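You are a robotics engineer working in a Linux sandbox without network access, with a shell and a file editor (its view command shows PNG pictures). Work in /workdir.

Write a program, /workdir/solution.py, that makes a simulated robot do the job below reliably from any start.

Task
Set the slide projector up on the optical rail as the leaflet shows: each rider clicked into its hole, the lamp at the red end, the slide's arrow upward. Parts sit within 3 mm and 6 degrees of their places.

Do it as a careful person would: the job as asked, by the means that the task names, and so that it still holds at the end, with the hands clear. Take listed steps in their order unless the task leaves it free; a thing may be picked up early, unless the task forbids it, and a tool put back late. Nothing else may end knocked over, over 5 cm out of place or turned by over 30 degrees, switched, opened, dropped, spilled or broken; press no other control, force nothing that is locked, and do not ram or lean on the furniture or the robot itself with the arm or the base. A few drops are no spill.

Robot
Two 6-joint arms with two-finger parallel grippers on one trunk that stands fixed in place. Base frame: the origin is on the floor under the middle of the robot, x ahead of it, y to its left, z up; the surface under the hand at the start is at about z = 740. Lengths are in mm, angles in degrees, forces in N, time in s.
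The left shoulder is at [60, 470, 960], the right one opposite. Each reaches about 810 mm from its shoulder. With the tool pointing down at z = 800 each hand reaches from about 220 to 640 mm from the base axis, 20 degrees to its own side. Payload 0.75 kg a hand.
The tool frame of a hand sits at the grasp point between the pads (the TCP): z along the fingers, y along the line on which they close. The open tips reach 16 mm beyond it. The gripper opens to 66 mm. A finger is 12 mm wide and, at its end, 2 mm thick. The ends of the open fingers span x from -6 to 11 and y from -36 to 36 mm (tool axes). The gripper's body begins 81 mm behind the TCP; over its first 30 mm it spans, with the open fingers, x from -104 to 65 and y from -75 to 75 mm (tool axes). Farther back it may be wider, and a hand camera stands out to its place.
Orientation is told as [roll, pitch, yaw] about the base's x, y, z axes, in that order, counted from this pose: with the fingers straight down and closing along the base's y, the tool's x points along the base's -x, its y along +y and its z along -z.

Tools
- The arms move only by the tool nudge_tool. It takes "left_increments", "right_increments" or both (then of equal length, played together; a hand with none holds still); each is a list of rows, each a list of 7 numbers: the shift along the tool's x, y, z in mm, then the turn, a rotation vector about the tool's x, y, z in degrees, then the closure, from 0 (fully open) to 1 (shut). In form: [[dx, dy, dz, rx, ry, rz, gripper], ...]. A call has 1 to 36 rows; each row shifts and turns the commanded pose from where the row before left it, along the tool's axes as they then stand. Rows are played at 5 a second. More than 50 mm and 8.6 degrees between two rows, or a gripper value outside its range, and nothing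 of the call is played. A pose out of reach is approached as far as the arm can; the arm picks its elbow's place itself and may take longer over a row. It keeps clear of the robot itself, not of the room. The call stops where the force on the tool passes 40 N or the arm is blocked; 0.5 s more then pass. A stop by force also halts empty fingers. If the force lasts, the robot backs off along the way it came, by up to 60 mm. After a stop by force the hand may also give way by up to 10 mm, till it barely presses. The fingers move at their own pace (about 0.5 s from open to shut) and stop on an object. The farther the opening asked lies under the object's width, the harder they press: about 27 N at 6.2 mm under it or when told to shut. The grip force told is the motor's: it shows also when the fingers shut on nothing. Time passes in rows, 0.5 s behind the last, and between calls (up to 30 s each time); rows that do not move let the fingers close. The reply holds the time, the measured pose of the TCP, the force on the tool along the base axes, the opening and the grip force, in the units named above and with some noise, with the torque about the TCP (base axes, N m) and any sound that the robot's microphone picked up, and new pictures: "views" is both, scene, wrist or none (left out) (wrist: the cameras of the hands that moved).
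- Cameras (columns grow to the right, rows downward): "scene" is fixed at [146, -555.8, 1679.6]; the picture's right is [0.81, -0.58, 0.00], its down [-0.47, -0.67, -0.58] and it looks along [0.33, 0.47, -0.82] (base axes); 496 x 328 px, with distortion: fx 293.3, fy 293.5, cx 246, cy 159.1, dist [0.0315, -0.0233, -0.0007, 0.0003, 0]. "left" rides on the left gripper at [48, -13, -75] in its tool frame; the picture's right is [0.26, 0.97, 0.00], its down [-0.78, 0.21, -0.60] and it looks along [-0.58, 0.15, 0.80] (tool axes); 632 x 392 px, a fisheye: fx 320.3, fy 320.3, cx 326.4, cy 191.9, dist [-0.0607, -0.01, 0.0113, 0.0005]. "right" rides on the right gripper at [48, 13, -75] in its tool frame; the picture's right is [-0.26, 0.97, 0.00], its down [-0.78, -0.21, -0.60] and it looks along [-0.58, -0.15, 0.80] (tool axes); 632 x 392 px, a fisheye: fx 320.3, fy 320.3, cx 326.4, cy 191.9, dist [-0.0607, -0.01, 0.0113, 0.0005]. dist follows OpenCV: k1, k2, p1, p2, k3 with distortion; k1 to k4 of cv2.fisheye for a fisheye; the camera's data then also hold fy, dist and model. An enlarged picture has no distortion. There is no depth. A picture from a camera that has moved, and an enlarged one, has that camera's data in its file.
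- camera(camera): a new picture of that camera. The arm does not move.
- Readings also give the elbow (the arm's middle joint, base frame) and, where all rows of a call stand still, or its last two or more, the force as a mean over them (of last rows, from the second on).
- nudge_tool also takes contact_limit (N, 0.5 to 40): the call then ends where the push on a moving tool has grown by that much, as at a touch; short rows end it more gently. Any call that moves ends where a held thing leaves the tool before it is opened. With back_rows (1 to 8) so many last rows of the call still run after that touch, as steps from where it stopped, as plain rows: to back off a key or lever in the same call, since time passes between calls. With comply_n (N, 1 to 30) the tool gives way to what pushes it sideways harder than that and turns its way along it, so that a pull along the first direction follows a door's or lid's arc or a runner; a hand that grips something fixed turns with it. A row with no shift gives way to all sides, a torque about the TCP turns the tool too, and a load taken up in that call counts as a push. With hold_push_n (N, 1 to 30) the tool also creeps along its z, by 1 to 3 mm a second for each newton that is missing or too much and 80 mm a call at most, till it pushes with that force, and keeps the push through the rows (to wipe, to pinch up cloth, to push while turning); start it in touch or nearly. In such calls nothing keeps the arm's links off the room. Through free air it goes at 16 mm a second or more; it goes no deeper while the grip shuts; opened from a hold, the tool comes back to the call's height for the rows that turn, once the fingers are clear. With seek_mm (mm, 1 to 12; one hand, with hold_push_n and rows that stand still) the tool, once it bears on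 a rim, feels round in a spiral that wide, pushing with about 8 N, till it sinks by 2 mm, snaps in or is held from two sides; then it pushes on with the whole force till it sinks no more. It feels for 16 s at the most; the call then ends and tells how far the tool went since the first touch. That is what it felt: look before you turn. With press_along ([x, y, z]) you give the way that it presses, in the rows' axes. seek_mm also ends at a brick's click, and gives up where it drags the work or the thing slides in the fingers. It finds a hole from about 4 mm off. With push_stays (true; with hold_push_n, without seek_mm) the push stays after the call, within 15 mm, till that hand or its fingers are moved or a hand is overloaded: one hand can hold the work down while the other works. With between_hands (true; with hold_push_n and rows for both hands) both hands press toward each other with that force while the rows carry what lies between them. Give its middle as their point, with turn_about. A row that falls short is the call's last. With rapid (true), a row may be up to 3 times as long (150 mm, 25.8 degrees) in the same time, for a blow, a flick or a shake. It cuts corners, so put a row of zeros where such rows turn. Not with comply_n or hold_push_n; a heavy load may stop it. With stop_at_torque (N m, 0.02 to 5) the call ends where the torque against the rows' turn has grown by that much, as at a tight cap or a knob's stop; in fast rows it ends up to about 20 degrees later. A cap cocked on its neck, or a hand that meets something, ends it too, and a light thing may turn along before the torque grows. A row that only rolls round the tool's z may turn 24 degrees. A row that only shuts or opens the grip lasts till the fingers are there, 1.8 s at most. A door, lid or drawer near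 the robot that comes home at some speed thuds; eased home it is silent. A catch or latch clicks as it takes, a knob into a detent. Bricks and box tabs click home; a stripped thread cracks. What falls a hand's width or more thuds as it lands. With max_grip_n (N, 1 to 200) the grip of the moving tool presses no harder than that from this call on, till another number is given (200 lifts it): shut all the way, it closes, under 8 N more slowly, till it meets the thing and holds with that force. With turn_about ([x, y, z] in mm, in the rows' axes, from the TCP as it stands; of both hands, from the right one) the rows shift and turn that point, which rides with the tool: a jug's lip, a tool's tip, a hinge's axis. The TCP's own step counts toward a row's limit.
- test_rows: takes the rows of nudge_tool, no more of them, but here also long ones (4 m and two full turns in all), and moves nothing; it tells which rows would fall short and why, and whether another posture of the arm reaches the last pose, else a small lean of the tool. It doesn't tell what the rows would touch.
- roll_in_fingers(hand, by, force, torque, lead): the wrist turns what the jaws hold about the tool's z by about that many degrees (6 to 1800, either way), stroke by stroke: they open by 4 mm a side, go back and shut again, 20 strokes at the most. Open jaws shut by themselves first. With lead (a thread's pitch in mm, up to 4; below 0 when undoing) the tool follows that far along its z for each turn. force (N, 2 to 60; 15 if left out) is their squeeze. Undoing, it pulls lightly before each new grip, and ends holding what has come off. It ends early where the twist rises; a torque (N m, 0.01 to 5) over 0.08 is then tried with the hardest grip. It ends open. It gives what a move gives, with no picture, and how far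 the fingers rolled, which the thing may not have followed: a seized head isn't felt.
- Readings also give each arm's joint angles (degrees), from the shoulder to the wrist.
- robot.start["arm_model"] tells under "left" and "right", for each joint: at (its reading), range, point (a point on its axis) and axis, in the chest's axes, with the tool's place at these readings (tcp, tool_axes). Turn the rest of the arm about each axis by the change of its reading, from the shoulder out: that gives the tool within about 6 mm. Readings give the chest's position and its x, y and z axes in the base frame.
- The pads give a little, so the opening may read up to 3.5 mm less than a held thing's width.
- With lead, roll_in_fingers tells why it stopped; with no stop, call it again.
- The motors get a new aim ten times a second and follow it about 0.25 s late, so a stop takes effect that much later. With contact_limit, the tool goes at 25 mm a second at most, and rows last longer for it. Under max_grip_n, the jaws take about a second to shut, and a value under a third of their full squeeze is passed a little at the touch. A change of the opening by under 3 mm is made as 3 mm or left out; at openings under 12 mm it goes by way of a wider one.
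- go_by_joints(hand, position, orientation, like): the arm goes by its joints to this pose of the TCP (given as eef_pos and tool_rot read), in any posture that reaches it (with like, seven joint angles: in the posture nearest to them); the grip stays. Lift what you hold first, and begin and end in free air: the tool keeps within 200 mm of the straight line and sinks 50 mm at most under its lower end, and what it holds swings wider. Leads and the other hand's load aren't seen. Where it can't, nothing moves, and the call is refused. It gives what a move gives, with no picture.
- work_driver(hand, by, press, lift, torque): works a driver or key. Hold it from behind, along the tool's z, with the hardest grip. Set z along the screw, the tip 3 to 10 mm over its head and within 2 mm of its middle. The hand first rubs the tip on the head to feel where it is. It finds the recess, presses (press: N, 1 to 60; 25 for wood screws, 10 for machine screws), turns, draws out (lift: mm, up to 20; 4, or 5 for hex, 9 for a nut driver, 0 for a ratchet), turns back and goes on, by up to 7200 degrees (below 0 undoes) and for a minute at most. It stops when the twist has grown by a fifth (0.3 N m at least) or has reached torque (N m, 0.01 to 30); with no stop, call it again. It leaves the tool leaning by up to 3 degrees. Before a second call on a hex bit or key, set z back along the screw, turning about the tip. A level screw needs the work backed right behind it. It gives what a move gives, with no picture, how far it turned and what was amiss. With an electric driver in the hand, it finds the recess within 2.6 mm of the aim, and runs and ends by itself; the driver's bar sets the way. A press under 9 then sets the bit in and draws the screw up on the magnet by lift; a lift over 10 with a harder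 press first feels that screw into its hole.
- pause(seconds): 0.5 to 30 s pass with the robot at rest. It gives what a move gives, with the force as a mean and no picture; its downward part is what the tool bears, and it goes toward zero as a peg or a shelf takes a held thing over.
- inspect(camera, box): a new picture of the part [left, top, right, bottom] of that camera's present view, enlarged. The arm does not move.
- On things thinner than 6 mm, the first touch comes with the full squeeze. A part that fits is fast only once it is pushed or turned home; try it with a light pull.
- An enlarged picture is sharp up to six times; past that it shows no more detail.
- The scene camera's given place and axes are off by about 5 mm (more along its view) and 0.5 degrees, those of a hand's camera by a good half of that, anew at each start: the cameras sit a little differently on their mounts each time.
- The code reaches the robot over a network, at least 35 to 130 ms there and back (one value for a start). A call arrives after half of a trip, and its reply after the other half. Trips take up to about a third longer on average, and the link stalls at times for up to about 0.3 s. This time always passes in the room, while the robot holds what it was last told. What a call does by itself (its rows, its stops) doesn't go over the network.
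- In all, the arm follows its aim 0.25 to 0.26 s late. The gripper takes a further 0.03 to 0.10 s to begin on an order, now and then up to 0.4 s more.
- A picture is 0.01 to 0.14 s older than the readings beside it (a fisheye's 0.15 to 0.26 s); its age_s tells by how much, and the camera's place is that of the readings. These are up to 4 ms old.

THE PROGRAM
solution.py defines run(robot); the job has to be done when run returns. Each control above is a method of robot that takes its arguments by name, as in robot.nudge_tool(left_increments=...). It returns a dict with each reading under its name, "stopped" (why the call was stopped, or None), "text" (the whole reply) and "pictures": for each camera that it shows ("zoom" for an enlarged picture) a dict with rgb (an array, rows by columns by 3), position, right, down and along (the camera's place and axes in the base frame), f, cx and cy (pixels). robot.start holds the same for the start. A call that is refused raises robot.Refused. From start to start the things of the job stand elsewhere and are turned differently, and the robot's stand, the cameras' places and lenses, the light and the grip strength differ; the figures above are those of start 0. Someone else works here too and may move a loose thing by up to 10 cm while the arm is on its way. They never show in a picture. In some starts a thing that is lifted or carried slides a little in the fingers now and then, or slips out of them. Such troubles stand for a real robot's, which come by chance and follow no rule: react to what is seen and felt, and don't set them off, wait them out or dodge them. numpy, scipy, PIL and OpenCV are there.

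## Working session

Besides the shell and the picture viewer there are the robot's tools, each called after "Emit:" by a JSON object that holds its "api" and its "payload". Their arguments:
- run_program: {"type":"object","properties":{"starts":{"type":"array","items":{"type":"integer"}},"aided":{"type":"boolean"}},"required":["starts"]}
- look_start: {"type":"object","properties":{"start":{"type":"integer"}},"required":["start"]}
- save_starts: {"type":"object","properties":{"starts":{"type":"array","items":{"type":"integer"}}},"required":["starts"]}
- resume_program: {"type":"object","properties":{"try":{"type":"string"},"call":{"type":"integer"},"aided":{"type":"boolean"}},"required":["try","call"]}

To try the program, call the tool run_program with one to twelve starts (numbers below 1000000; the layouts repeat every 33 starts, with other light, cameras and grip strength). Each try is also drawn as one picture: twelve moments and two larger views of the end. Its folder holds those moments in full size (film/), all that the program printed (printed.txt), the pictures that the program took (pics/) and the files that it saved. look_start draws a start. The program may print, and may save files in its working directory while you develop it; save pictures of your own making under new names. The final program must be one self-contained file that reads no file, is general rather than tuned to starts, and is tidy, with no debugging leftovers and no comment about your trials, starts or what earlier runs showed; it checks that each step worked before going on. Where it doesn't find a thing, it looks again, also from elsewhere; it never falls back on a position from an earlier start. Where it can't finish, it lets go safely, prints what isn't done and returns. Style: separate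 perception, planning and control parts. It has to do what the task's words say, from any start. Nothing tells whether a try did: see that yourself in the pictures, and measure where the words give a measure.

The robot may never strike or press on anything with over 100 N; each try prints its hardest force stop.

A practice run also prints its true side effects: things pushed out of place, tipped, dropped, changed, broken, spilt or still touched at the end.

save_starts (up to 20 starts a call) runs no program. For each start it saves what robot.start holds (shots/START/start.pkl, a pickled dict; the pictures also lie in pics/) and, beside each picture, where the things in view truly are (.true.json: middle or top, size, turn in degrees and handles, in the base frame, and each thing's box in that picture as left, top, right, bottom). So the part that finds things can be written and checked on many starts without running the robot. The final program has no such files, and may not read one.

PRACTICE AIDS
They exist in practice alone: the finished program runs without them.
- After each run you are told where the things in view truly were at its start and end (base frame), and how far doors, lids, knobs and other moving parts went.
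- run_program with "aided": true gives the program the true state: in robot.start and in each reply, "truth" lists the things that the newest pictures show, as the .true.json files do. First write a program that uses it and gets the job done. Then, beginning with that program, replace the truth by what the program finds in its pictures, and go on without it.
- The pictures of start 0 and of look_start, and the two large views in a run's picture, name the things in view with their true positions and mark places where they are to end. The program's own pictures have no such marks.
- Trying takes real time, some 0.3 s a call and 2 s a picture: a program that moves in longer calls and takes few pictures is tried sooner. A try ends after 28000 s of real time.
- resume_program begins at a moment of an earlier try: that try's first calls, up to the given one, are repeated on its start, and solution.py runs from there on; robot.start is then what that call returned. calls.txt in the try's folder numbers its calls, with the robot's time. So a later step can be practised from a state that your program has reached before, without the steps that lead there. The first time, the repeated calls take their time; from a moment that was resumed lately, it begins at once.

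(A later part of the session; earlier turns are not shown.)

```bash
cd /workdir; cat src/30_ground.py src/35_find.py src/40_scene.py
```

```text
class Grid:
    """Square cells over the part of the table that the arms can get near."""

    LOW, HIGH = np.array([100.0, -860.0]), np.array([940.0, 860.0])

    def __init__(self, cell):
        self.cell = cell
        self.places = np.stack(np.meshgrid(*map(np.arange, self.LOW, self.HIGH, (cell, cell)), indexing="ij"), -1)
        self.size = np.array(self.places.shape[:2])

    def points(self, height):
        return np.dstack([self.places, np.full(self.size, height)])

    def at(self, image, points):
        spots = np.clip(np.rint((np.asarray(points)[..., :2] - self.LOW) / self.cell), 0, self.size - 1).astype(int)
        return image[spots[..., 0], spots[..., 1]]

    def paint(self, image, points, value):
        """Fills the convex outline of these points."""
        spots = (np.reshape(points, (-1, np.shape(points)[-1]))[:, :2] - self.LOW)[:, ::-1] / self.cell
        cv2.fillConvexPoly(image, cv2.convexHull(np.rint(16 * spots).astype(np.int32)), float(value), shift=4)
        return image

    def disc(self, radius):
        span = np.arange(-int(radius / self.cell), int(radius / self.cell) + 1) * self.cell
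        return (np.hypot(span, span[:, None]) <= radius).astype(np.uint8)


GROUND = Grid(4.0)


# Colours as log brightness, red over green and green over blue, counted from the table's: middle and tolerance.
COLOURS = {
    "table": ((-0.05, 0, 0), (0.35, 0.02, 0.03)),
    "wood": ((-0.1, 0.23, 0.33), (0.5, 0.1, 0.14)),
    "grey": ((-0.4, 0.05, 0), (0.5, 0.05, 0.08)),
    "black": ((-1.4, 0.05, 0), (0.7, 0.15, 0.2)),
    "white": ((0.25, 0.06, 0.045), (0.45, 0.04, 0.04)),
    "green": ((-0.9, -0.5, 0.17), (0.8, 0.35, 0.15)),
    "blue": ((-0.7, -0.25, -0.5), (0.5, 0.35, 0.3)),
    "yellow": ((-0.3, 0.27, 1.3), (0.7, 0.14, 0.65)),
    "orange": ((-0.4, 0.66, 0.85), (0.6, 0.22, 0.42)),
    "red": ((-0.6, 0.9, 0.1), (0.7, 0.5, 0.25)),
}


def likeness(colours, name):
    """Near 1 where the colours are of this name, near 0 elsewhere."""
    middle, tolerance = COLOURS[name]
    squares = np.square((colours - middle) / tolerance)
    return 1 / (1 + dot(squares, np.square(squares)))


def table_colour(views, height):
    """The commonest nearly grey colour on the table in front of the robot."""
    points = GROUND.points(height)[::4, ::4]
    points = points[(abs(points[..., 0] - 500) < 220) & (abs(points[..., 1]) < 620)]
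    samples = [view.sample(view.colours, apply(inverse(view.camera), points)) for view in views]
    colours = np.vstack([colours[seen & (abs(colours[:, 1:]).max(1) < 0.2) & (abs(colours[:, 0] - 5) < 0.45)]
                         for colours, seen in samples] + [views[0].eye.grey])
    near = length((colours[::len(colours) // 200 + 1, None] - colours) / [0.2, 0.025, 0.025]) < 1
    return np.median(colours[near[near.sum(1).argmax()]], axis=0)


def guess_rail(view, height):
    """Poses at which the picture shows two dark feet with a bright bar between them."""
    colours, seen = view.colours_at(GROUND.points(height + 12))
    evidence = np.where(seen, np.clip((-colours[..., 0] - 0.25) / 0.35, 0, 1), 0.25).astype(np.float32)
    span = np.arange(-44, 45) * GROUND.cell
    scores, yaws = [], np.arange(0, 180, 5)
    for yaw in yaws:
        x, y = np.moveaxis(abs(np.dstack(np.meshgrid(span, span, indexing="ij")) @ turn(EZ * yaw)[:2, :2]), -1, 0)
        feet = (abs(x - 120) < 16) & (y > 20) & (y < 60)
        around = (x < 165) & (y < 85) & ((abs(x - 120) > 28) | (y > 70) | (y < 10))
        scores.append(cv2.filter2D(evidence, -1, feet / feet.sum() - 1.5 * around / around.sum()))
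    best, guesses = np.max(scores, axis=0), []
    for _ in range(3):
        cell = np.unravel_index(best.argmax(), best.shape)
        guesses.append(pose(turn(EZ * yaws[np.argmax([score[cell] for score in scores])]), (*GROUND.places[cell], height)))
        best[length(GROUND.places - GROUND.places[cell]) < 40] = -1
    return guesses


def outlines(mask):
    """The outlines of a mask's patches, the largest first, as places on the table."""
    contours = cv2.findContours(mask.astype(np.uint8), cv2.RETR_EXTERNAL, cv2.CHAIN_APPROX_SIMPLE)[0]
    return [GROUND.LOW + GROUND.cell * contour[:, 0, ::-1] for contour in sorted(contours, key=cv2.contourArea)[::-1]]


def opened(mask, width):
    """The mask without the details that are narrower than this."""
    kernel = np.ones((int(width / GROUND.cell) | 1,) * 2, np.uint8)
    return cv2.morphologyEx(mask.astype(np.uint8), cv2.MORPH_OPEN, kernel)


def depth_in(mask):
    return GROUND.cell * cv2.distanceTransform(mask.astype(np.uint8), cv2.DIST_L2, 5)


def clear_of(boxes):
    """How far each cell lies from these boxes, seen from above."""
    free = np.ones(GROUND.size, np.uint8)
    for box in boxes:
        GROUND.paint(free, box, 0)
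    return depth_in(free)


class Ground:
    """The table top as overviews show it: where it ends, its boards, and the large things that stand on it."""

    BOARD = 9.0

    def __init__(self, views, table):
        self.table = table
        points, layers = GROUND.points(table + 4), []
        for view in views:
            colours, seen = view.colours_at(points)
            steep = unit(view.camera[:3, 3] - points)[..., 2] > 0.5
            layers.append(np.ma.array(colours, mask=np.dstack([~(seen & steep)] * 3), dtype=np.float32))
        colours = np.ma.median(np.ma.stack(layers), axis=0).filled(-9)
        bare = opened(likeness(colours, "table") > 0.5, 12)
        self.top = GROUND.paint(np.zeros_like(bare), np.vstack(outlines(opened(bare, 50))), 1) > 0
        wood = (likeness(colours, "wood") > 0.5) & self.top
        self.boards = np.zeros_like(bare)
        for outline in outlines(opened(wood, 12)):
            box = cv2.minAreaRect(outline.astype(np.float32))
            if min(box[1]) > 80:
                GROUND.paint(self.boards, cv2.boxPoints(box), 1)
        self.plain = (bare | wood) & self.top & (abs(colours[..., 0]) < 0.3)
        behind_edge = np.maximum.accumulate(self.top, axis=0) | ~self.top.any(0)
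        self.strange = opened(behind_edge & (bare + self.boards == 0), 85)
        self.heights = (table + self.BOARD * self.boards).astype(np.float32)
PLAUSIBLE, LIKELY, CERTAIN = 0.48, 0.62, 0.74


def propose(views, kind, ground, taken, near=None):
    """Places that show a patch of the part's colour and size, the likeliest first."""
    clear = ground.top & (ground.strange == 0)
    boxes = np.vstack([apply(frame, shape.corners) for shape, frame in taken])
    free, backdrop = clear_of(boxes) > 10, np.where(depth_in(clear) > 6, 1, 0.15)
    width = kind.shape.radius / 3.2 / GROUND.cell
    heights, scores = ground.table + np.array([15, 12 + 0.55 * kind.shape.high[:, 2].max()]), []
    for height in heights:
        points, votes, weights = GROUND.points(height), 0, 0.05
        for view in views:
            colours, seen = view.colours_at(points)
            eye = view.camera[:3, 3]
            seen &= clear_of(eye + (boxes - eye) * (eye[2] - height) / np.maximum(eye[2] - boxes[..., 2:], 40)) > 8
            rays = unit(eye - points)
            telling = GROUND.at(backdrop, points - rays * (height - ground.table) / rays[..., 2:])
            weight = seen * rays[..., 2] ** 4 * np.sqrt(telling)
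            votes += weight * np.sqrt(telling) * likeness(colours, kind.colour) * (1 - likeness(colours, "table"))
            weights += weight
        evidence = votes / weights * free
        scores.append(cv2.GaussianBlur(evidence, (0, 0), width) - 1.2 * cv2.GaussianBlur(evidence, (0, 0), 3 * width))
    best = np.max(scores, axis=0) * free * (depth_in(~clear) < 50)
    if near is not None:
        best *= 2 / (1 + (length(GROUND.places - near[:2]) / 115) ** 6)
    elif kind.fixture:
        best *= 1 + 1.5 * (depth_in(ground.boards == 0) < 20)
    while best.max() > 0.02:
        cell = np.unravel_index(best.argmax(), best.shape)
        yield np.array([*GROUND.places[cell], heights[np.argmax([score[cell] for score in scores])]])
        best[length(GROUND.places - GROUND.places[cell]) < 1.1 * kind.shape.radius] = 0


def lay(shape, rotation, place, floor):
    """The pose of a shape that is turned so, with its middle over the place, resting on the floor."""
    frame = pose(rotation, np.r_[place[:2], 0] - rotation @ shape.middle)
    return shift(z=floor - apply(frame, shape.corners)[..., 2].min()) @ frame


def face_down(side):
    """A rotation that turns this side of a part downward."""
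    return turn(180 * EX) if side[2] > 0.5 else swing(side, -EZ)


def fixtures(kind, frame):
    """The wooden socket or stand that a part is in, if it stands upright on a board."""
    upright = max((frame @ twin for twin in kind.twins), key=lambda twin: twin[2, 2])
    return [(kind.fixture, upright)] * bool(kind.fixture and upright[2, 2] > 0.98 and upright[2, 3] < Calibration.TABLE + 20)


def colour_share(view, kind, frame, others=()):
    """How much of the part's surface in view has the colour that it should have."""
    points, names = kind.shape.skin
    points = apply(frame, points[names == kind.colour])
    colours, seen = view.colours_at(points)
    for shape, shape_frame in [(kind.shape, frame), *others]:
        back = inverse(shape_frame)
        seen &= ~shape.hides(apply(back, view.camera[:3, 3]), apply(back, points))
    return likeness(colours[seen], kind.colour).sum() / (seen.sum() + 1)


def belief(view, kind, fit, others=()):
    """How well edges and colour bear out a fit, from 0 to 1."""
    return fit.support * fit.count / (fit.count + 5) * min(1, 0.4 + 2.5 * colour_share(view, kind, fit.frame, others))


def heed_arrow(view, kind, frame):
    """A part's pose; for a slide whose face shows, turned by quarters so that its z axis follows the arrow."""
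    facing = unit(apply(inverse(frame), view.camera[:3, 3]) - kind.shape.middle)[0]
    if kind is not SLIDE or abs(facing) < 0.22:
        return frame
    marks = [(np.sign(facing), y, z) for y, z in ((-4.5, 29), (4.5, 29), (0, 33), (0, 19))]
    return min((frame @ quarter for quarter in QUARTERS),
               key=lambda turned: view.colours_at(apply(turned, marks))[0][:, 0].mean())


def recognise(view, kind, place, floor, others=()):
    """Finds a part that lies near this place in any attitude. Gives the belief in it and its pose."""
    shape, camera = kind.shape, view.camera
    back, distance = inverse(camera), length(place - camera[:3, 3])
    small = view.shrunk(1.3 * distance)
    tries = [lay(shape, turn(EZ * yaw) @ face_down(side), place, floor)
             for side in (-EZ, EZ, -EX, EY, EX, -EY)[:6 if len(kind.twins) == 1 else 4] for yaw in range(0, 360, 10)]
    nods = [np.zeros(3), 5 * EZ, -5 * EZ] + [turn(EZ * way) @ (11 * EX) for way in range(0, 360, 60)]
    for reach, keep in ((0.6 * shape.radius + 10, 16), (6, 8), (6, 6)):
        found = []
        for _, tried, slide in search_shape(small, shape, back @ tries, np.degrees(reach / distance), keep=4 * keep):
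            frame, ray = camera @ tried, camera[:3, :3] @ slide @ apply(tried, shape.middle)
            middle = camera[:3, 3] + ray * (apply(frame, shape.middle)[2] - camera[2, 3]) / ray[2]
            if all(length(turn_of(inverse(rival) @ frame @ twin)) > 7 for rival, _ in found for twin in kind.twins):
                found.append((frame, middle))
        tries = [lay(shape, turn(nod) @ frame[:3, :3], middle, floor) for frame, middle in found[:keep] for nod in nods]
    fits = []
    for frame in tries[::len(nods)]:
        frame, wobble = max((frame @ twin for twin in kind.twins), key=lambda twin: twin[2, 2]), 8
        if fixtures(kind, frame):
            frame, wobble = lay(shape, swing(frame[:3, 2], EZ) @ frame[:3, :3], apply(frame, shape.middle), floor), 2
        hiding = [(other, back @ other_frame) for other, other_frame in [*others, *fixtures(kind, frame)]]
        fit = fit_shape([view], shape, back @ frame, [8, 8, 8, wobble, wobble, 8], hiding, reach=5)
        fit.frame = camera @ fit.frame
        fits.append((belief(view, kind, fit, others), fit.frame))
    return max(fits, key=lambda entry: entry[0])


def is_possible(shape, frame, floor, others):
    """Whether a shape at this pose keeps out of the floor and of other things."""
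    skin = apply(frame, shape.skin[0][::3])
    return skin[:, 2].min() > floor - 9 and all((other.distance(apply(inverse(other_frame), skin)) < -3).mean() < 0.06
                                                for other, other_frame in others)


def find_rail(view, shape, guesses, wobble):
    """The best fit of the rail, bare or with parts on it, near these poses.

    The camera may be turned by wobble degrees.
    """
    fits = []
    for guess in guesses:
        spread = np.diag(np.square([8, 8, 1, 0.1, 0.1, 3])) + spread_at(
            inverse(view.camera) @ guess, wobble * np.array([1.5, 1.5, 4, 1, 1, 1]))
        fits.append(view.match(shape, guess, spread))
    return max(fits, key=lambda fit: fit.support * fit.count / (fit.count + 30)
               + 0.3 * colour_share(view, RAIL, fit.frame, [(shape, fit.frame)]))


def shows_rail(view, shape, fit):
    """Whether the rail's own edges bear out a fit of the rail, bare or with parts on it."""
    if shape is RAIL_SHAPE:
        return fit.support > LIKELY and fit.count > 90
    bare = view.match(RAIL_SHAPE, fit.frame, [1, 1, 1, 0.4, 0.4, 0.4], [(shape, fit.frame)])
    return fit.support > 0.42 and bare.support > LIKELY and bare.count > 60
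# =============================================================================
# The scene: what is known about the parts, and where the leaflet wants them
# =============================================================================

class Part:
    """One part. It is lost, loose, held, or in a seat: turned there by its twist, and short of the bottom by its gap."""

    def __init__(self, kind):
        self.kind = kind
        self.frame, self.lost, self.sought = None, True, False
        self.seat, self.twist, self.gap = None, None, 0.0
        self.clicked, self.presses = False, 0
        self.setbacks = Counter()

    @property
    def is_home(self):
        return self.clicked or (self.gap < 2 and (self.kind is not RIDER or self.presses > 2))

    @property
    def middle(self):
        return apply(self.frame, self.kind.shape.middle)

    @property
    def corners(self):
        return apply(self.frame, self.kind.shape.corners).reshape(-1, 3)

    @property
    def stands(self):
        return fixtures(self.kind, self.frame)


class Seat:
    """The place of one part on the rail; base is the seat of the part that carries it."""

    def __init__(self, kind, station, offset, base=None):
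        self.kind, self.base = kind, base
        self.frame = offset if base is None else base.frame @ offset
        self.name = f"{kind.name} at station {station + 1}"

    def accepts(self, kind, twist):
        return (kind is self.kind and (kind is not SLIDE or twist[2, 2] > 0.5)
                and any(np.allclose(twist, twin, atol=1e-6) for twin in kind.twins))


def leaflet():
    """All seats, in the order of the leaflet's steps; stations count from the red end."""
    riders = [Seat(RIDER, i, shift(x, 0, 22)) for i, x in enumerate(HOLES)]
    stems = [Seat(kind, i, shift(z=18), riders[i]) for i, kind in enumerate((LAMP, HOLDER, HOLDER, HOLDER, SCREEN))]
    mounts = [Seat(kind, i, shift(21 if stems[i].kind is LAMP else 0, 0, 42), stems[i])
              for i, kind in enumerate((FILTER, CONDENSER, SLIDE, OBJECTIVE))]
    return riders + stems + mounts


class Scene:
    def __init__(self):
        self.seats = leaflet()
        self.parts = [Part(seat.kind) for seat in self.seats]
        self.rail = Part(RAIL)
        self.empty_stands = []
        self.ground = None

    def occupant(self, seat):
        return next((part for part in self.parts if part.seat is seat), None)

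    def is_filled(self, seat):
        part = self.occupant(seat)
        return part is not None and seat.accepts(part.kind, part.twist)

    def is_done(self, seat):
        return self.is_filled(seat) and self.occupant(seat).is_home

    def is_ready(self, seat):
        return seat.base is None or self.is_done(seat.base)

    def loose(self):
        return [part for part in self.parts if not part.lost and part.seat is None]

    def mounted(self, without=None):
        return [self.rail, *(part for part in self.parts if part.seat and part is not without)]

    def place_rail(self, frame):
        self.rail.frame, self.rail.lost = pose(turn(EZ * heading(frame[:3, 0])), (*frame[:2, 3], self.ground.table)), False
        for part in self.parts:
            if part.seat:
                self.settle(part)

    def settle(self, part):
        part.frame = shift(z=0 if part.is_home else part.gap) @ self.rail.frame @ part.seat.frame @ part.twist

    def solids(self, without=None, with_lost=False):
        """Shapes and poses of everything that is known to stand on the table, but for one part."""
        parts = [part for part in [self.rail, *self.parts]
                 if part is not without and part.frame is not None and (with_lost or not part.lost)]
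        return [solid for part in parts for solid in [(part.kind.shape, part.frame), *part.stands]] + self.empty_stands

    def neighbours(self, place, without=None):
        return [(shape, frame) for shape, frame in self.solids(without)
                if length(apply(frame, shape.middle) - place) < shape.radius + 90]

    def host(self, seat):
        return self.rail if seat.base is None else self.occupant(seat.base)

    def assembly(self, origin, parts):
        """These mounted parts as one shape, counted from a pose on the rail."""
        return Shape.joined([(part.kind.shape, inverse(self.rail.frame @ origin) @ part.frame) for part in parts])

    def openings(self, part):
        """The free seats that the part fits into, with each twist that fits."""
        quarters = [spin(z=angle) for angle in (0, 90, 180, 270)]
        twists = {RIDER.entry: HALF_TURNS, HOLDER.entry: quarters, SLIDE.entry: SLIDE.twins}[part.kind.entry]
        return [(seat, twist) for seat in self.seats for twist in twists
                if seat.kind.entry == part.kind.entry and self.is_ready(seat) and self.occupant(seat) in (None, part)]

    def seats_near(self, part, frame):
        """The poses in free seats into which a part at this pose may have fallen."""
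        homes = [self.rail.frame @ seat.frame @ twist for seat, twist in self.openings(part)]
        return [home for home in homes if length(turn_of(inverse(home) @ frame)) < 30
                and length((apply(home, part.kind.shape.middle) - apply(frame, part.kind.shape.middle))[:2]) < 25]

    def floors(self, place):
        """The heights on which a part at this place may rest."""
        floor = GROUND.at(self.ground.heights, place)
        if (abs(apply(inverse(self.rail.frame), place)[:2]) < (185, 40)).all():
            return [floor, floor + 28, floor + 56]
        return [floor]

    def lost_part(self, kind, place):
        """The lost part of this kind that was last nearest to a place."""
        return min((part for part in self.parts if part.lost and part.kind is kind),
                   key=lambda part: 1e3 if part.frame is None else length(part.middle - place))

    def put(self, part, frame):
        """Notes where a part was seen, and whether that is in a seat."""
        part.frame, part.lost, part.seat = frame, False, None
        for seat, twist in self.openings(part):
            home = self.rail.frame @ seat.frame @ twist
            miss = part.middle - apply(home, part.kind.shape.middle)
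            if length(miss[:2]) < 5 and -7 < miss[2] < part.kind.entry - 5 and length(step_between(home, frame)[3:]) < 8:
                part.seat, part.twist, part.gap = seat, twist, miss[2]
                self.settle(part)

    def lose(self, part):
        """Notes that a part, with all that it carried, is not where it was."""
        for other in self.parts:
            if part.seat and other.seat and other.seat.base is part.seat:
                self.lose(other)
        part.lost, part.seat, part.sought, part.clicked = True, None, False, False
```

```bash
cd /workdir; cat src/50_plan.py src/55_haul.py src/60_arm.py
```

```text
# =============================================================================
# Planning: grasps, routes, stops on the way, and the rail's place
# =============================================================================

FINE = Grid(2.0)
STAND_OFF = 45.0
HOVER = 15.0


class Obstacles:
    """Height maps of the scene, grown by several margins."""

    MARGINS = ((2, 0.3), (6, 2), (12, 5), (18, 12), (26, 20))
    TRUNK = np.select([length(abs(FINE.places) - (60, 470)) < 105, FINE.places[..., 0] < 178], [935, 832]).astype("f4")

    def __init__(self, scene, without=None):
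        ground = scene.ground
        heights = np.maximum(GROUND.at(ground.heights, FINE.places), self.TRUNK)
        boxes = [box for shape, frame in scene.solids(without, with_lost=True) for box in apply(frame, shape.corners)]
        for box in sorted(boxes, key=lambda box: box[:, 2].max()):
            FINE.paint(heights, box, box[:, 2].max())
        self.layers = np.dstack([cv2.dilate(heights, FINE.disc(radius)) + rise for radius, rise in self.MARGINS])
        self.unknown = ground.table + np.minimum(1.5 * depth_in(ground.strange), 260)
        self.table = ground.table

    def cost(self, frames, opening):
        """For each tool pose: 0 in the clear, more near things, infinite where the gripper would touch them."""
        skin = gripper_skin(opening)
        tiers = 2 * (skin[:, 2:] < -15) + np.arange(3)
        costs = []
        for batch in np.array_split(frames, len(frames) // 2000 + 1):
            points = skin @ batch[:, :3, :3].swapaxes(1, 2) + batch[:, None, :3, 3]
            tops = np.take_along_axis(FINE.at(self.layers, points), tiers[None], 2)
            depths = (tops - points[..., 2:]).max(1)
            doubt = np.maximum((GROUND.at(self.unknown, points) - points[..., 2]).max(1), 0) / 20
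            costs.append(np.where(depths[:, 0] > 0, np.inf, np.clip(depths[:, 1:] / 4, 0, 1) @ [1.2, 0.4] + doubt))
        return np.concatenate(costs)

    def lift(self, points):
        """How far these points must rise to pass safely over everything."""
        tops = np.maximum(FINE.at(self.layers, points)[:, -1], GROUND.at(self.unknown, points))
        return max((np.maximum(tops + 12, self.table + 62) - points[:, 2]).max(), 0)


def nearest_arm(arms, place):
    return min(arms, key=lambda arm: length(place[:2] - arm.links.shoulder[:2]))


def route(arm, obstacles, end, skin):
    """Tool poses that lead to the end pose, with these points of the tool above all obstacles."""
    links = arm.links
    first, last = links.solve(arm.pose), links.solve(end)
    frames = links.forward(np.linspace(first, last, 2 + int((abs(last - first) / [3, 4, 5, 7, 7, 7]).max())))
    heights = np.array([frame[2, 3] + obstacles.lift(apply(frame, skin)) for frame in frames])
    frames[:, 2, 3] = np.minimum(np.maximum.accumulate(heights), np.maximum.accumulate(heights[::-1])[::-1])
    return [*links.pulled_in(frames), end]


def viewpoint(arm, obstacles, target, bearing, tilt, distance):
    """A tool pose from which the camera sees the target, about from this side and at this slant."""
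    mount, outward = arm.eye.mount[:3, 3], heading(target - arm.links.shoulder)
    frames, costs = [], []
    for way, slant, aside in itertools.product(range(-90, 91, 15), range(-10, 41, 10), (15, 25, 35, 45)):
        rotation = turn(EZ * (outward + way)) @ turn(-EY * slant) @ DOWN
        ray = turn(unit(np.cross(mount, EZ)) * aside) @ EZ
        frames.append(pose(rotation, target - rotation @ (mount + distance * ray)))
        costs.append(((way - bearing) / 25) ** 2 + ((slant - tilt) / 12) ** 2 + ((aside - 22) / 18) ** 2
                     + max(slant + aside - 60, 0) + max(target[2] + 150 - frames[-1][2, 3], 0))
    frames = np.array(frames)
    costs += np.minimum(arm.links.strain(frames) + (3 * obstacles.cost(frames, FULL_OPENING) if obstacles else 0), 1e3)
    return arm.links.pulled_in(frames[costs.argmin()])


def tool_pose(across, along, point, contact):
    """The pose of a tool that closes across and points along these directions, with its contact at the point."""
    return pose(np.column_stack([np.cross(across, along), across, along]), point) @ shift(*-np.array(contact))


@cache
def grasps(shape, pinch):
    """The tool poses (part's frame) at which only the pads touch the part."""
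    tips = finger_skin([0], opening_for(pinch.width) - 4, 4, 1.5)
    skin = np.vstack([finger_skin(range(0, 64, 4), opening, 7, 1.5) for opening in (pinch.width + 1, opening_for(pinch.width))]
                     + [tips - EZ * back for back in range(-1, 60, 4)])
    frames = [tool_pose(across, turn(pinch.axis * angle) @ np.roll(pinch.axis, 1), pinch.point, PAD)
              for across in (pinch.axis, -pinch.axis) for angle in np.arange(0, 360, 7.5)]
    return [frame for frame in frames if shape.distance(apply(frame, skin)).min() > 0]


class Hold:
    """A way to hold or press a part: the arm, the pinch, and the poses of the tool and the leading foot on the part."""

    def __init__(self, part, arm, pinch, grasp):
        self.part, self.arm, self.pinch, self.grasp, self.width = part, arm, pinch, grasp, pinch.width
        self.foot = spin()

    @property
    def cost(self):
        return self.pinch.cost + self.part.setbacks[self.arm, self.pinch]


class Stop:
    """A pose at which a part can be let go: on the table, or twisted so in a seat."""

    def __init__(self, frame, seat=None, twist=None):
        self.frame, self.seat, self.twist = frame, seat, twist


def holds_of(part, arms):
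    return [Hold(part, arm, pinch, grasp) for arm in arms for pinch in part.kind.pinches
            for grasp in grasps(part.kind.shape, pinch)]


def hold_costs(holds, frames, obstacles):
    """For each pose of the part and each hold, how hard it is to take or leave the part there."""
    columns = []
    for (arm, pinch), group in itertools.groupby(holds, key=lambda hold: (hold.arm, hold.pinch)):
        group = list(group)
        tools = np.array(frames)[:, None] @ np.array([hold.grasp for hold in group])
        slant = angle_between(tools[..., :3, 2], -EZ)
        costs = np.where(slant < 95, (slant / 50) ** 4 + (tools[..., 2, 0] + 0.25) ** 2, np.inf)
        opening = opening_for(pinch.width)
        for term in (lambda frames: arm.links.strain(frames) / 2,
                     lambda frames: arm.links.strain(shift(z=group[0].part.kind.entry + 15) @ frames) / 2,
                     lambda frames: np.maximum(obstacles.cost(frames, opening), obstacles.cost(frames, pinch.width - 2)),
                     lambda frames: obstacles.cost(frames @ shift(z=-0.6 * STAND_OFF), opening) / 3):
            live = costs < 15
            costs[live] += term(tools[live])
            costs[~live] = np.inf
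        columns.append(costs)
    return np.hstack(columns)


def stop_costs(holds, stops, obstacles):
    """The hold costs at these stops; at a seat, the hand's camera also has to see the seat under the hovering part."""
    costs = hold_costs(holds, [stop.frame for stop in stops], obstacles)
    backs = np.linalg.inv([hold.grasp @ hold.arm.eye.mount for hold in holds])
    for row, stop in zip(costs, stops):
        if stop.seat:
            mouth = (inverse(stop.twist) @ shift(z=-HOVER - 10))[:, 3]
            margin = holds[0].arm.eye.lens.project(backs[:, :3] @ mouth)[:, 1]
            row += np.where(margin < 5, np.inf, np.maximum(40 - margin, 0) / 20)
    return costs


def seat_stops(scene, part):
    return [Stop(scene.rail.frame @ seat.frame @ twist, seat, twist) for seat, twist in scene.openings(part)]


def table_stops(scene, part, arms, keep_clear=None):
    """Poses at which the part can lie on free, level spots within easy reach."""
    ground, shape = scene.ground, part.kind.shape
    free = ground.top & (ground.strange == 0) & (ground.plain | (ground.boards == 0))
    free &= clear_of(box for other, frame in scene.solids(part) for box in apply(frame, other.corners)) > 0
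    if keep_clear is not None:
        free &= ~keep_clear
    room = np.minimum(depth_in(free), 10 + depth_in(ground.boards) + depth_in(ground.boards == 0))
    cramp = np.maximum(shape.radius + 30 - room, 0) + np.where(room < 0.8 * shape.radius + 8, np.inf, 0)
    cramp += np.maximum(110 - depth_in(ground.top), 0)
    stretches = [abs(length(GROUND.places - arm.links.shoulder[:2]) - 470) / 5 for arm in arms]
    stops = []
    for stretch in 2 * [np.maximum(*stretches), *stretches]:
        cell = np.unravel_index((cramp + stretch).argmin(), GROUND.size)
        if np.isfinite(cramp[cell]):
            stops += [Stop(lay(shape, turn(EZ * yaw) @ face_down(side), GROUND.places[cell], ground.heights[cell]))
                      for side in part.kind.sides for yaw in range(0, 360, 30)]
            cramp[length(GROUND.places - GROUND.places[cell]) < 70] = np.inf
    return stops


class Leg:
    """One carry of a part, and the cost of the whole way that it begins."""

    def __init__(self, cost, hold, stop):
        self.cost, self.hold, self.stop = cost, hold, stop


def plan_carry(scene, part, arms, goals, held=None):
    """The first leg of the cheapest way to one of the goals, by stops at which the grasp is changed."""
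    if not goals:
        return Leg(np.inf, held, None)
    obstacles, holds = Obstacles(scene, part), holds_of(part, arms)
    hold_prices = np.array([hold.cost for hold in holds])
    first_holds = [held] if held else holds
    taking = np.zeros(1) if held else hold_prices + hold_costs(holds, [part.frame], obstacles)[0]
    stops, costs = goals, stop_costs(holds, goals, obstacles)
    to_go = np.array([length(turn_of(inverse(part.frame) @ goal.frame)) / 180 for goal in goals])
    to_go *= 1.5 if part.kind.fixture else 0.2

    def best_leg():
        leaving = stop_costs(first_holds, stops, obstacles) if held else costs
        totals = taking + leaving + to_go[:, None]
        row, column = np.unravel_index(totals.argmin(), totals.shape)
        return Leg(totals[row, column], first_holds[column], stops[row])

    leg = best_leg()
    if leg.cost > taking.min() + (costs + hold_prices + to_go[:, None]).min() + 2.5:
        halts = table_stops(scene, part, arms) + ([] if part.kind is RIDER else seat_stops(scene, part))
        stops, costs = goals + halts, np.vstack([costs, stop_costs(holds, halts, obstacles)])
        to_go = np.r_[to_go, np.full(len(halts), np.inf)]
        prices = np.array([4 if stop.seat else 2.5 for stop in stops])
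        for _ in range(4):
            to_go = np.minimum(to_go, prices + (costs + hold_prices + (costs + to_go[:, None]).min(0)).min(1))
        leg = best_leg()
    return leg


def plan_press(scene, part, arms):
    """The easiest way to set the fingertips on the crown of a part that is in its seat."""
    crown, holds = part.kind.crown, []
    for arm, across, slant in itertools.product(arms, (crown.axis, -crown.axis), (-22, -11, 0, 11, 22)):
        stance = tool_pose(across, turn(across * slant) @ -EZ, crown.point, FINGERTIP + np.sign(slant) * 4.8 * EX)
        holds.append(Hold(part, arm, crown, inverse(part.twist) @ stance))
    costs = hold_costs(holds, [part.frame], Obstacles(scene, part))[0]
    return holds[np.argmin(np.minimum(costs, 20) + [min(hold.arm.links.strain(part.frame @ hold.grasp), 50) for hold in holds])]


def next_probe(misses):
    """Where to aim next in a seat's mouth, given the spots at which the part did not go in (nan: says nothing)."""
    spots = np.stack(np.meshgrid(*2 * [np.linspace(-4, 4, 33)]), -1)
    odds = np.exp(-0.5 * (length(spots) / 1.3) ** 2)
    for miss in misses:
        odds *= 1 - 0.85 / (1 + (np.nanmax(abs(spots - miss), axis=-1) / 1.2) ** 6)
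    return spots.reshape(-1, 2)[cv2.GaussianBlur(odds, (0, 0), 3.5).argmax()]
def rail_points(places, points):
    """Where points of the rail lie on the table, for rail places given as x, y and yaw."""
    turned = np.exp(1j * np.radians(places[..., 2:])) * (np.array(points)[:, :2] @ [1, 1j])
    return places[..., None, :2] + np.stack([turned.real, turned.imag], -1)


class RailPlanner:
    """Finds a place for the rail at which both arms reach their seats, and the moves that take it there."""

    FEET = [(x, y) for x in (-136, -104, 104, 136) for y in (-60, 60)]
    ENDS = [(x, y) for x in (-165, 165) for y in (-15, 15)]
    OUTLINE = FEET + ENDS + [(x, y) for x in (-120, -60, 0, 60, 120) for y in (-22, 22)]

    def __init__(self, scene, arms):
        self.scene, self.arms, ground = scene, arms, scene.ground
        self.start = np.array([*scene.rail.frame[:2, 3], heading(scene.rail.frame[:3, 0])])
        self.floor, self.air = (depth_in(mask) - depth_in(~mask) for mask in (
            ground.top & (ground.boards + ground.strange == 0), ground.strange == 0))
        self.gaps = {part: clear_of([part.corners]) for part in scene.loose() if length(part.middle[:2] - self.start[:2]) < 380}

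    def frame(self, place):
        return pose(turn(EZ * place[2]), (*place[:2], self.scene.ground.table))

    def squeeze(self, places, margin=22):
        rooms = (GROUND.at(room, rail_points(places, points)).min(-1)
                 for room, points in ((self.floor, self.FEET), (self.air, self.ENDS)))
        return sum((np.maximum(margin - room, 0) / 8) ** 2 for room in rooms)

    def in_the_way(self, places):
        """For each loose part nearby, whether it is in the way of the rail at each place."""
        outline = rail_points(places, self.OUTLINE)
        return {part: GROUND.at(gap, outline).min(-1) < 14 for part, gap in self.gaps.items()}

    def stretch(self, places):
        """How far the arms have to stretch to bring each part to its seat."""
        cost, parts = 0, self.scene.loose()
        for seat in self.scene.seats:
            if not self.scene.is_done(seat):
                arms = {nearest_arm(self.arms, part.middle) for part in parts if part.kind is seat.kind} or self.arms
                spots = rail_points(places, [seat.frame[:3, 3]])
                reach = np.min([length(spots[..., 0, :] - arm.links.shoulder[:2]) for arm in arms], axis=0)
                cost = cost + (np.maximum(reach - 500, 0) / 100) ** 2
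        return cost + (np.maximum(100 - GROUND.at(depth_in(self.scene.ground.top), rail_points(places, self.ENDS)), 0)
                       .max(-1) / 25) ** 2

    def berth(self):
        """The best place for the rail, or None where a move would not pay."""
        places = np.stack(np.meshgrid(np.arange(340, 560, 8), np.arange(-200, 201, 8), np.arange(0, 360, 10)), -1)
        places = places[self.squeeze(places) < 0.1]
        costs = self.stretch(places) + 0.3 * sum(self.in_the_way(places).values())
        costs += abs(wrap(places[:, 2] - self.start[2])) / 90
        if len(places) == 0 or self.stretch(self.start) + 20 * self.squeeze(self.start, -4) < costs.min() + 4:
            return None
        return places[costs.argmin()].astype(float)

    def next_move(self):
        """The hold, the rail's poses and the parts to clear for the next move; None if it stays."""
        berth = self.berth()
        if berth is None:
            return None
        middle = (self.start[:2] + berth[:2]) / 2
        spots = [self.start[:2], berth[:2]]
        for lure in (middle, *(arm.links.shoulder[:2] for arm in self.arms)):
            appeal = np.minimum(np.minimum(self.floor + 16, self.air), 182) - length(GROUND.places - lure) / 5
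            spots.append(GROUND.places[np.unravel_index(
                np.where(length(GROUND.places - middle) < 150, appeal, -np.inf).argmax(), GROUND.size)])
        yaws = [self.start[2], *(berth[2] + np.arange(0, 360, 30))]
        nodes = np.array([(*spot, yaw) for spot in spots for yaw in yaws])
        steps = nodes - nodes[:, None]
        steps[..., 2] = wrap(steps[..., 2])
        paths = nodes[:, None, None] + steps[:, :, None] * np.linspace(0.1, 1, 10)[:, None]
        blockers = {part: hits.any(-1) for part, hits in self.in_the_way(paths).items()}
        links = 3 + self.squeeze(paths).sum(-1) / 2 + length(steps) / 200 + np.where(abs(steps[..., 2]) > 125, np.inf, 0)
        links += sum(hits * (1.5 if part.kind is RIDER else 12) for part, hits in blockers.items())

        rail, frames = self.scene.rail, np.array([self.frame(node) for node in nodes])
        holds = [hold for hold in holds_of(rail, self.arms) if hold.grasp[2, 2] < -0.75]
        costs = hold_costs(holds, frames, Obstacles(self.scene, rail)) + [hold.cost / 2 for hold in holds]
        rolls = np.array([hold.arm.links.solve(frames @ hold.grasp)[:, 5] for hold in holds]).T
        pairs = np.where(abs(rolls - rolls[:, None]) < 175, costs + costs[:, None], np.inf)
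        links += pairs.min(2)
        to_go = np.where((nodes == berth).all(1), 0, np.inf)
        for _ in range(3):
            to_go = np.minimum(to_go, (links + to_go).min(1))
        end = (links[0] + to_go).argmin()
        if not links[0, end] + to_go[end] < 200:
            return None
        count = int(length(steps[0, end] / [12, 12, 5])) + 2
        return (holds[pairs[0, end].argmin()],
                [self.frame(self.start + share * steps[0, end]) for share in np.linspace(0, 1, count)],
                [part for part, hits in blockers.items() if hits[0, end]])
# =============================================================================
# Control: moving the arms
# =============================================================================

class Trouble(Exception):
    """A step did not work out."""


class Link:
    """The line to the robot. Keeps the latest readings."""

    def __init__(self, robot):
        self.robot = robot
        self.readings = robot.start

    def call(self, tool, **arguments):
        try:
            reply = getattr(self.robot, tool)(**arguments)
        except self.robot.Refused as refusal:
            raise Trouble(f"{tool} was refused: {refusal}") from refusal
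        if "left_eef_pos" in reply:
            self.readings = reply
        return reply


class Arm:
    """One arm. Poses are true ones: the readings, corrected by the joints' calibrated offsets."""

    STIFFNESS = np.array([1.5, 4.5, 4.5, 0.85, 2.0, 0.3])

    def __init__(self, link, name):
        self.link, self.name = link, name
        start = link.robot.start
        self.links = Kinematics(start["arm_model"][name], np.array(start["chest position"]))
        self.side = np.sign(self.links.shoulder[1])
        self.offsets = np.zeros(6)
        self.aim = self.joints
        self.closure = 0.0
        self.heard_click = False
        self.sag = np.zeros(6)
        self.slack = np.array([0.1, 0.8, 0.42])
        self.eye = Eye(self)

    def reading(self, key):
        return self.link.readings[f"{self.name}_{key}"]

    @property
    def read_pose(self):
        rotation = Rotation.from_euler("xyz", self.reading("tool_rot"), degrees=True).as_matrix()
        return pose(rotation @ DOWN, self.reading("eef_pos"))

    @property
    def joints(self):
        return self.links.solve(self.read_pose)

    @property
    def pose(self):
        return self.links.forward(self.joints + self.offsets)

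    @property
    def opening(self):
        return self.reading("grip_width")

    @property
    def push(self):
        return self.reading("ft_force")[2]

    def joints_for(self, frame):
        return self.links.solve(frame) - self.offsets

    def usual_sag(self, joints):
        """By how much the aim has to differ from these joint angles to bear the arm's own weight."""
        reach = length(self.links.wrist(self.links.forward(joints))[:2])
        return np.array([0, 0.6 - reach / 278, -0.4, 0, 0, 0])

    def rows_through(self, aims, pace):
        """Rows that take the aim through these joint angles, by at most pace mm a row."""
        rows = []
        for aim in aims:
            for count in itertools.count(max(1, int(np.ceil(abs(aim - self.aim).max() / 12)))):
                frames = self.links.forward(np.linspace(self.aim, aim, count + 1))
                steps = np.array([step_between(a, b) for a, b in zip(frames, frames[1:])])
                if length(steps[:, :3]).max() <= pace and length(steps[:, 3:]).max() <= min(8.4, 1 + pace / 4):
                    break
            rows += [[*step, self.closure] for step in steps.tolist()]
            self.aim = np.array(aim)
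        return rows

    def play(self, rows, rest=0):
        rows = rows + [[0.0] * 6 + [self.closure]] * rest
        for first in range(0, len(rows), 36):
            reply = self.link.call("nudge_tool", **{f"{self.name}_increments": rows[first:first + 36]})
            self.heard_click |= "snap" in reply["text"] or "click" in reply["text"]
            if reply["stopped"]:
                self.forget_aim()
                raise Trouble(f"the {self.name} arm was stopped: {reply['stopped']}")
            if "out of reach" in reply["text"]:
                self.anchor()
                raise Trouble(f"the {self.name} arm fell short of its aim")

    def set_fingers(self, opening):
        closure = float(np.clip(1 - opening / FULL_OPENING, 0, 1))
        if closure != self.closure:
            self.closure = closure
            self.play([], rest=2)

    def forget_aim(self):
        """For when the robot has changed the commanded pose by itself."""
        self.aim = self.joints
        self.sag = np.zeros(6)

    def anchor(self):
        """Orders the very pose that the arm is read at, so that its aim is known."""
        self.forget_aim()
        self.link.call("go_by_joints", hand=self.name, position=self.reading("eef_pos"),
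                       orientation=self.reading("tool_rot"), like=self.reading("joint angles"))

    def travel(self, frames, pace=45.0, rest=0):
        """Moves through these poses, straight in joint space, each big joint led by its slack."""
        stations, aims = [self.joints] + [self.joints_for(frame) for frame in frames], []
        for start, end in zip(stations, stations[1:]):
            lead = np.r_[np.clip((end - start)[:3] / 0.3, -1, 1) * self.slack, 0, 0, 0]
            aims += [joints + self.usual_sag(joints) + lead for joints in ([end] if aims else [start, end])]
        self.sag = self.usual_sag(stations[-1])
        self.play(self.rows_through(aims, pace), rest)
        self.note_lag(stations[-2])

    def inch(self, point, target, weights=(1, 1, 0.3), rest=0):
        """One short shift that takes a point of the tool to the target.

        The three big joints stick till their aim leads them by their slack, while the wrist follows at once.
        """
        joints = self.joints
        lead = (self.aim - joints - self.sag)[:3]
        to_aims = np.linalg.pinv(self.links.jacobian(self.aim))[:, :3]
        to_point = self.links.jacobian(joints + self.offsets, point)[:3] * np.array(weights)[:, None]
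        wanted = (target - apply(self.pose, point)) * weights

        def attempt(ways):
            response = (to_point * [*abs(ways), 1, 1, 1]) @ to_aims
            missing = wanted + to_point[:, :3] @ (abs(ways) * (ways * self.slack - lead))
            move = np.linalg.solve(response.T @ response + 1e-3 * np.eye(3), response.T @ missing)
            change = to_aims @ move
            swallowed = np.clip(lead + change[:3], -self.slack, self.slack) - lead
            change[:3] -= swallowed
            doubt = 0.15 * to_point[:, :3] * swallowed * (abs(change[:3]) > 1e-6)
            return np.sum((to_point @ change - wanted) ** 2) + np.sum(doubt ** 2) + 1e-3 * move @ move, move

        move = min((attempt(np.array(ways)) for ways in itertools.product((-1, 0, 1), repeat=3)), key=lambda a: a[0])[1]
        aimed = self.links.forward(self.aim)
        count = int(length(move) // 14) + 1
        self.aim = self.links.solve(shift(*move) @ aimed)
        self.play([[*(move @ aimed[:3, :3] / count).tolist(), 0.0, 0.0, 0.0, self.closure]] * count, rest)
        self.note_lag(joints, lead)

    def note_lag(self, joints_before, lead_before=None):
        """Works out where in its slack each big joint stands, and learns the slack when a joint turns round."""
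        gap, moved = (self.aim - self.joints)[:3], (self.joints - joints_before)[:3]
        ways = np.sign(moved) * (abs(moved) > [0.06, 0.1, 0.15])
        lead = gap - self.sag[:3]
        if lead_before is not None:
            surplus = np.where(ways != 0, ways * lead - self.slack, np.maximum(abs(lead) - self.slack, 0))
            self.slack = np.clip(self.slack + 0.15 * np.clip(surplus, -0.4, 0.4) * (lead * lead_before < 0), 0.03, 1.3)
        self.sag[:3] = gap - np.where(ways != 0, ways * self.slack, np.clip(lead, -self.slack, self.slack))

    def lean(self, force, point):
        """Pushes straight down with a point of the tool, by aiming the soft joints past where they stand."""
        joints = self.joints
        give = -force * np.degrees(self.links.jacobian(joints + self.offsets, point)[2]) / 1000 / self.STIFFNESS
        self.sag = self.usual_sag(joints)
        self.play(self.rows_through([joints + self.sag + share * give for share in (0.8, 1)], 8))
```

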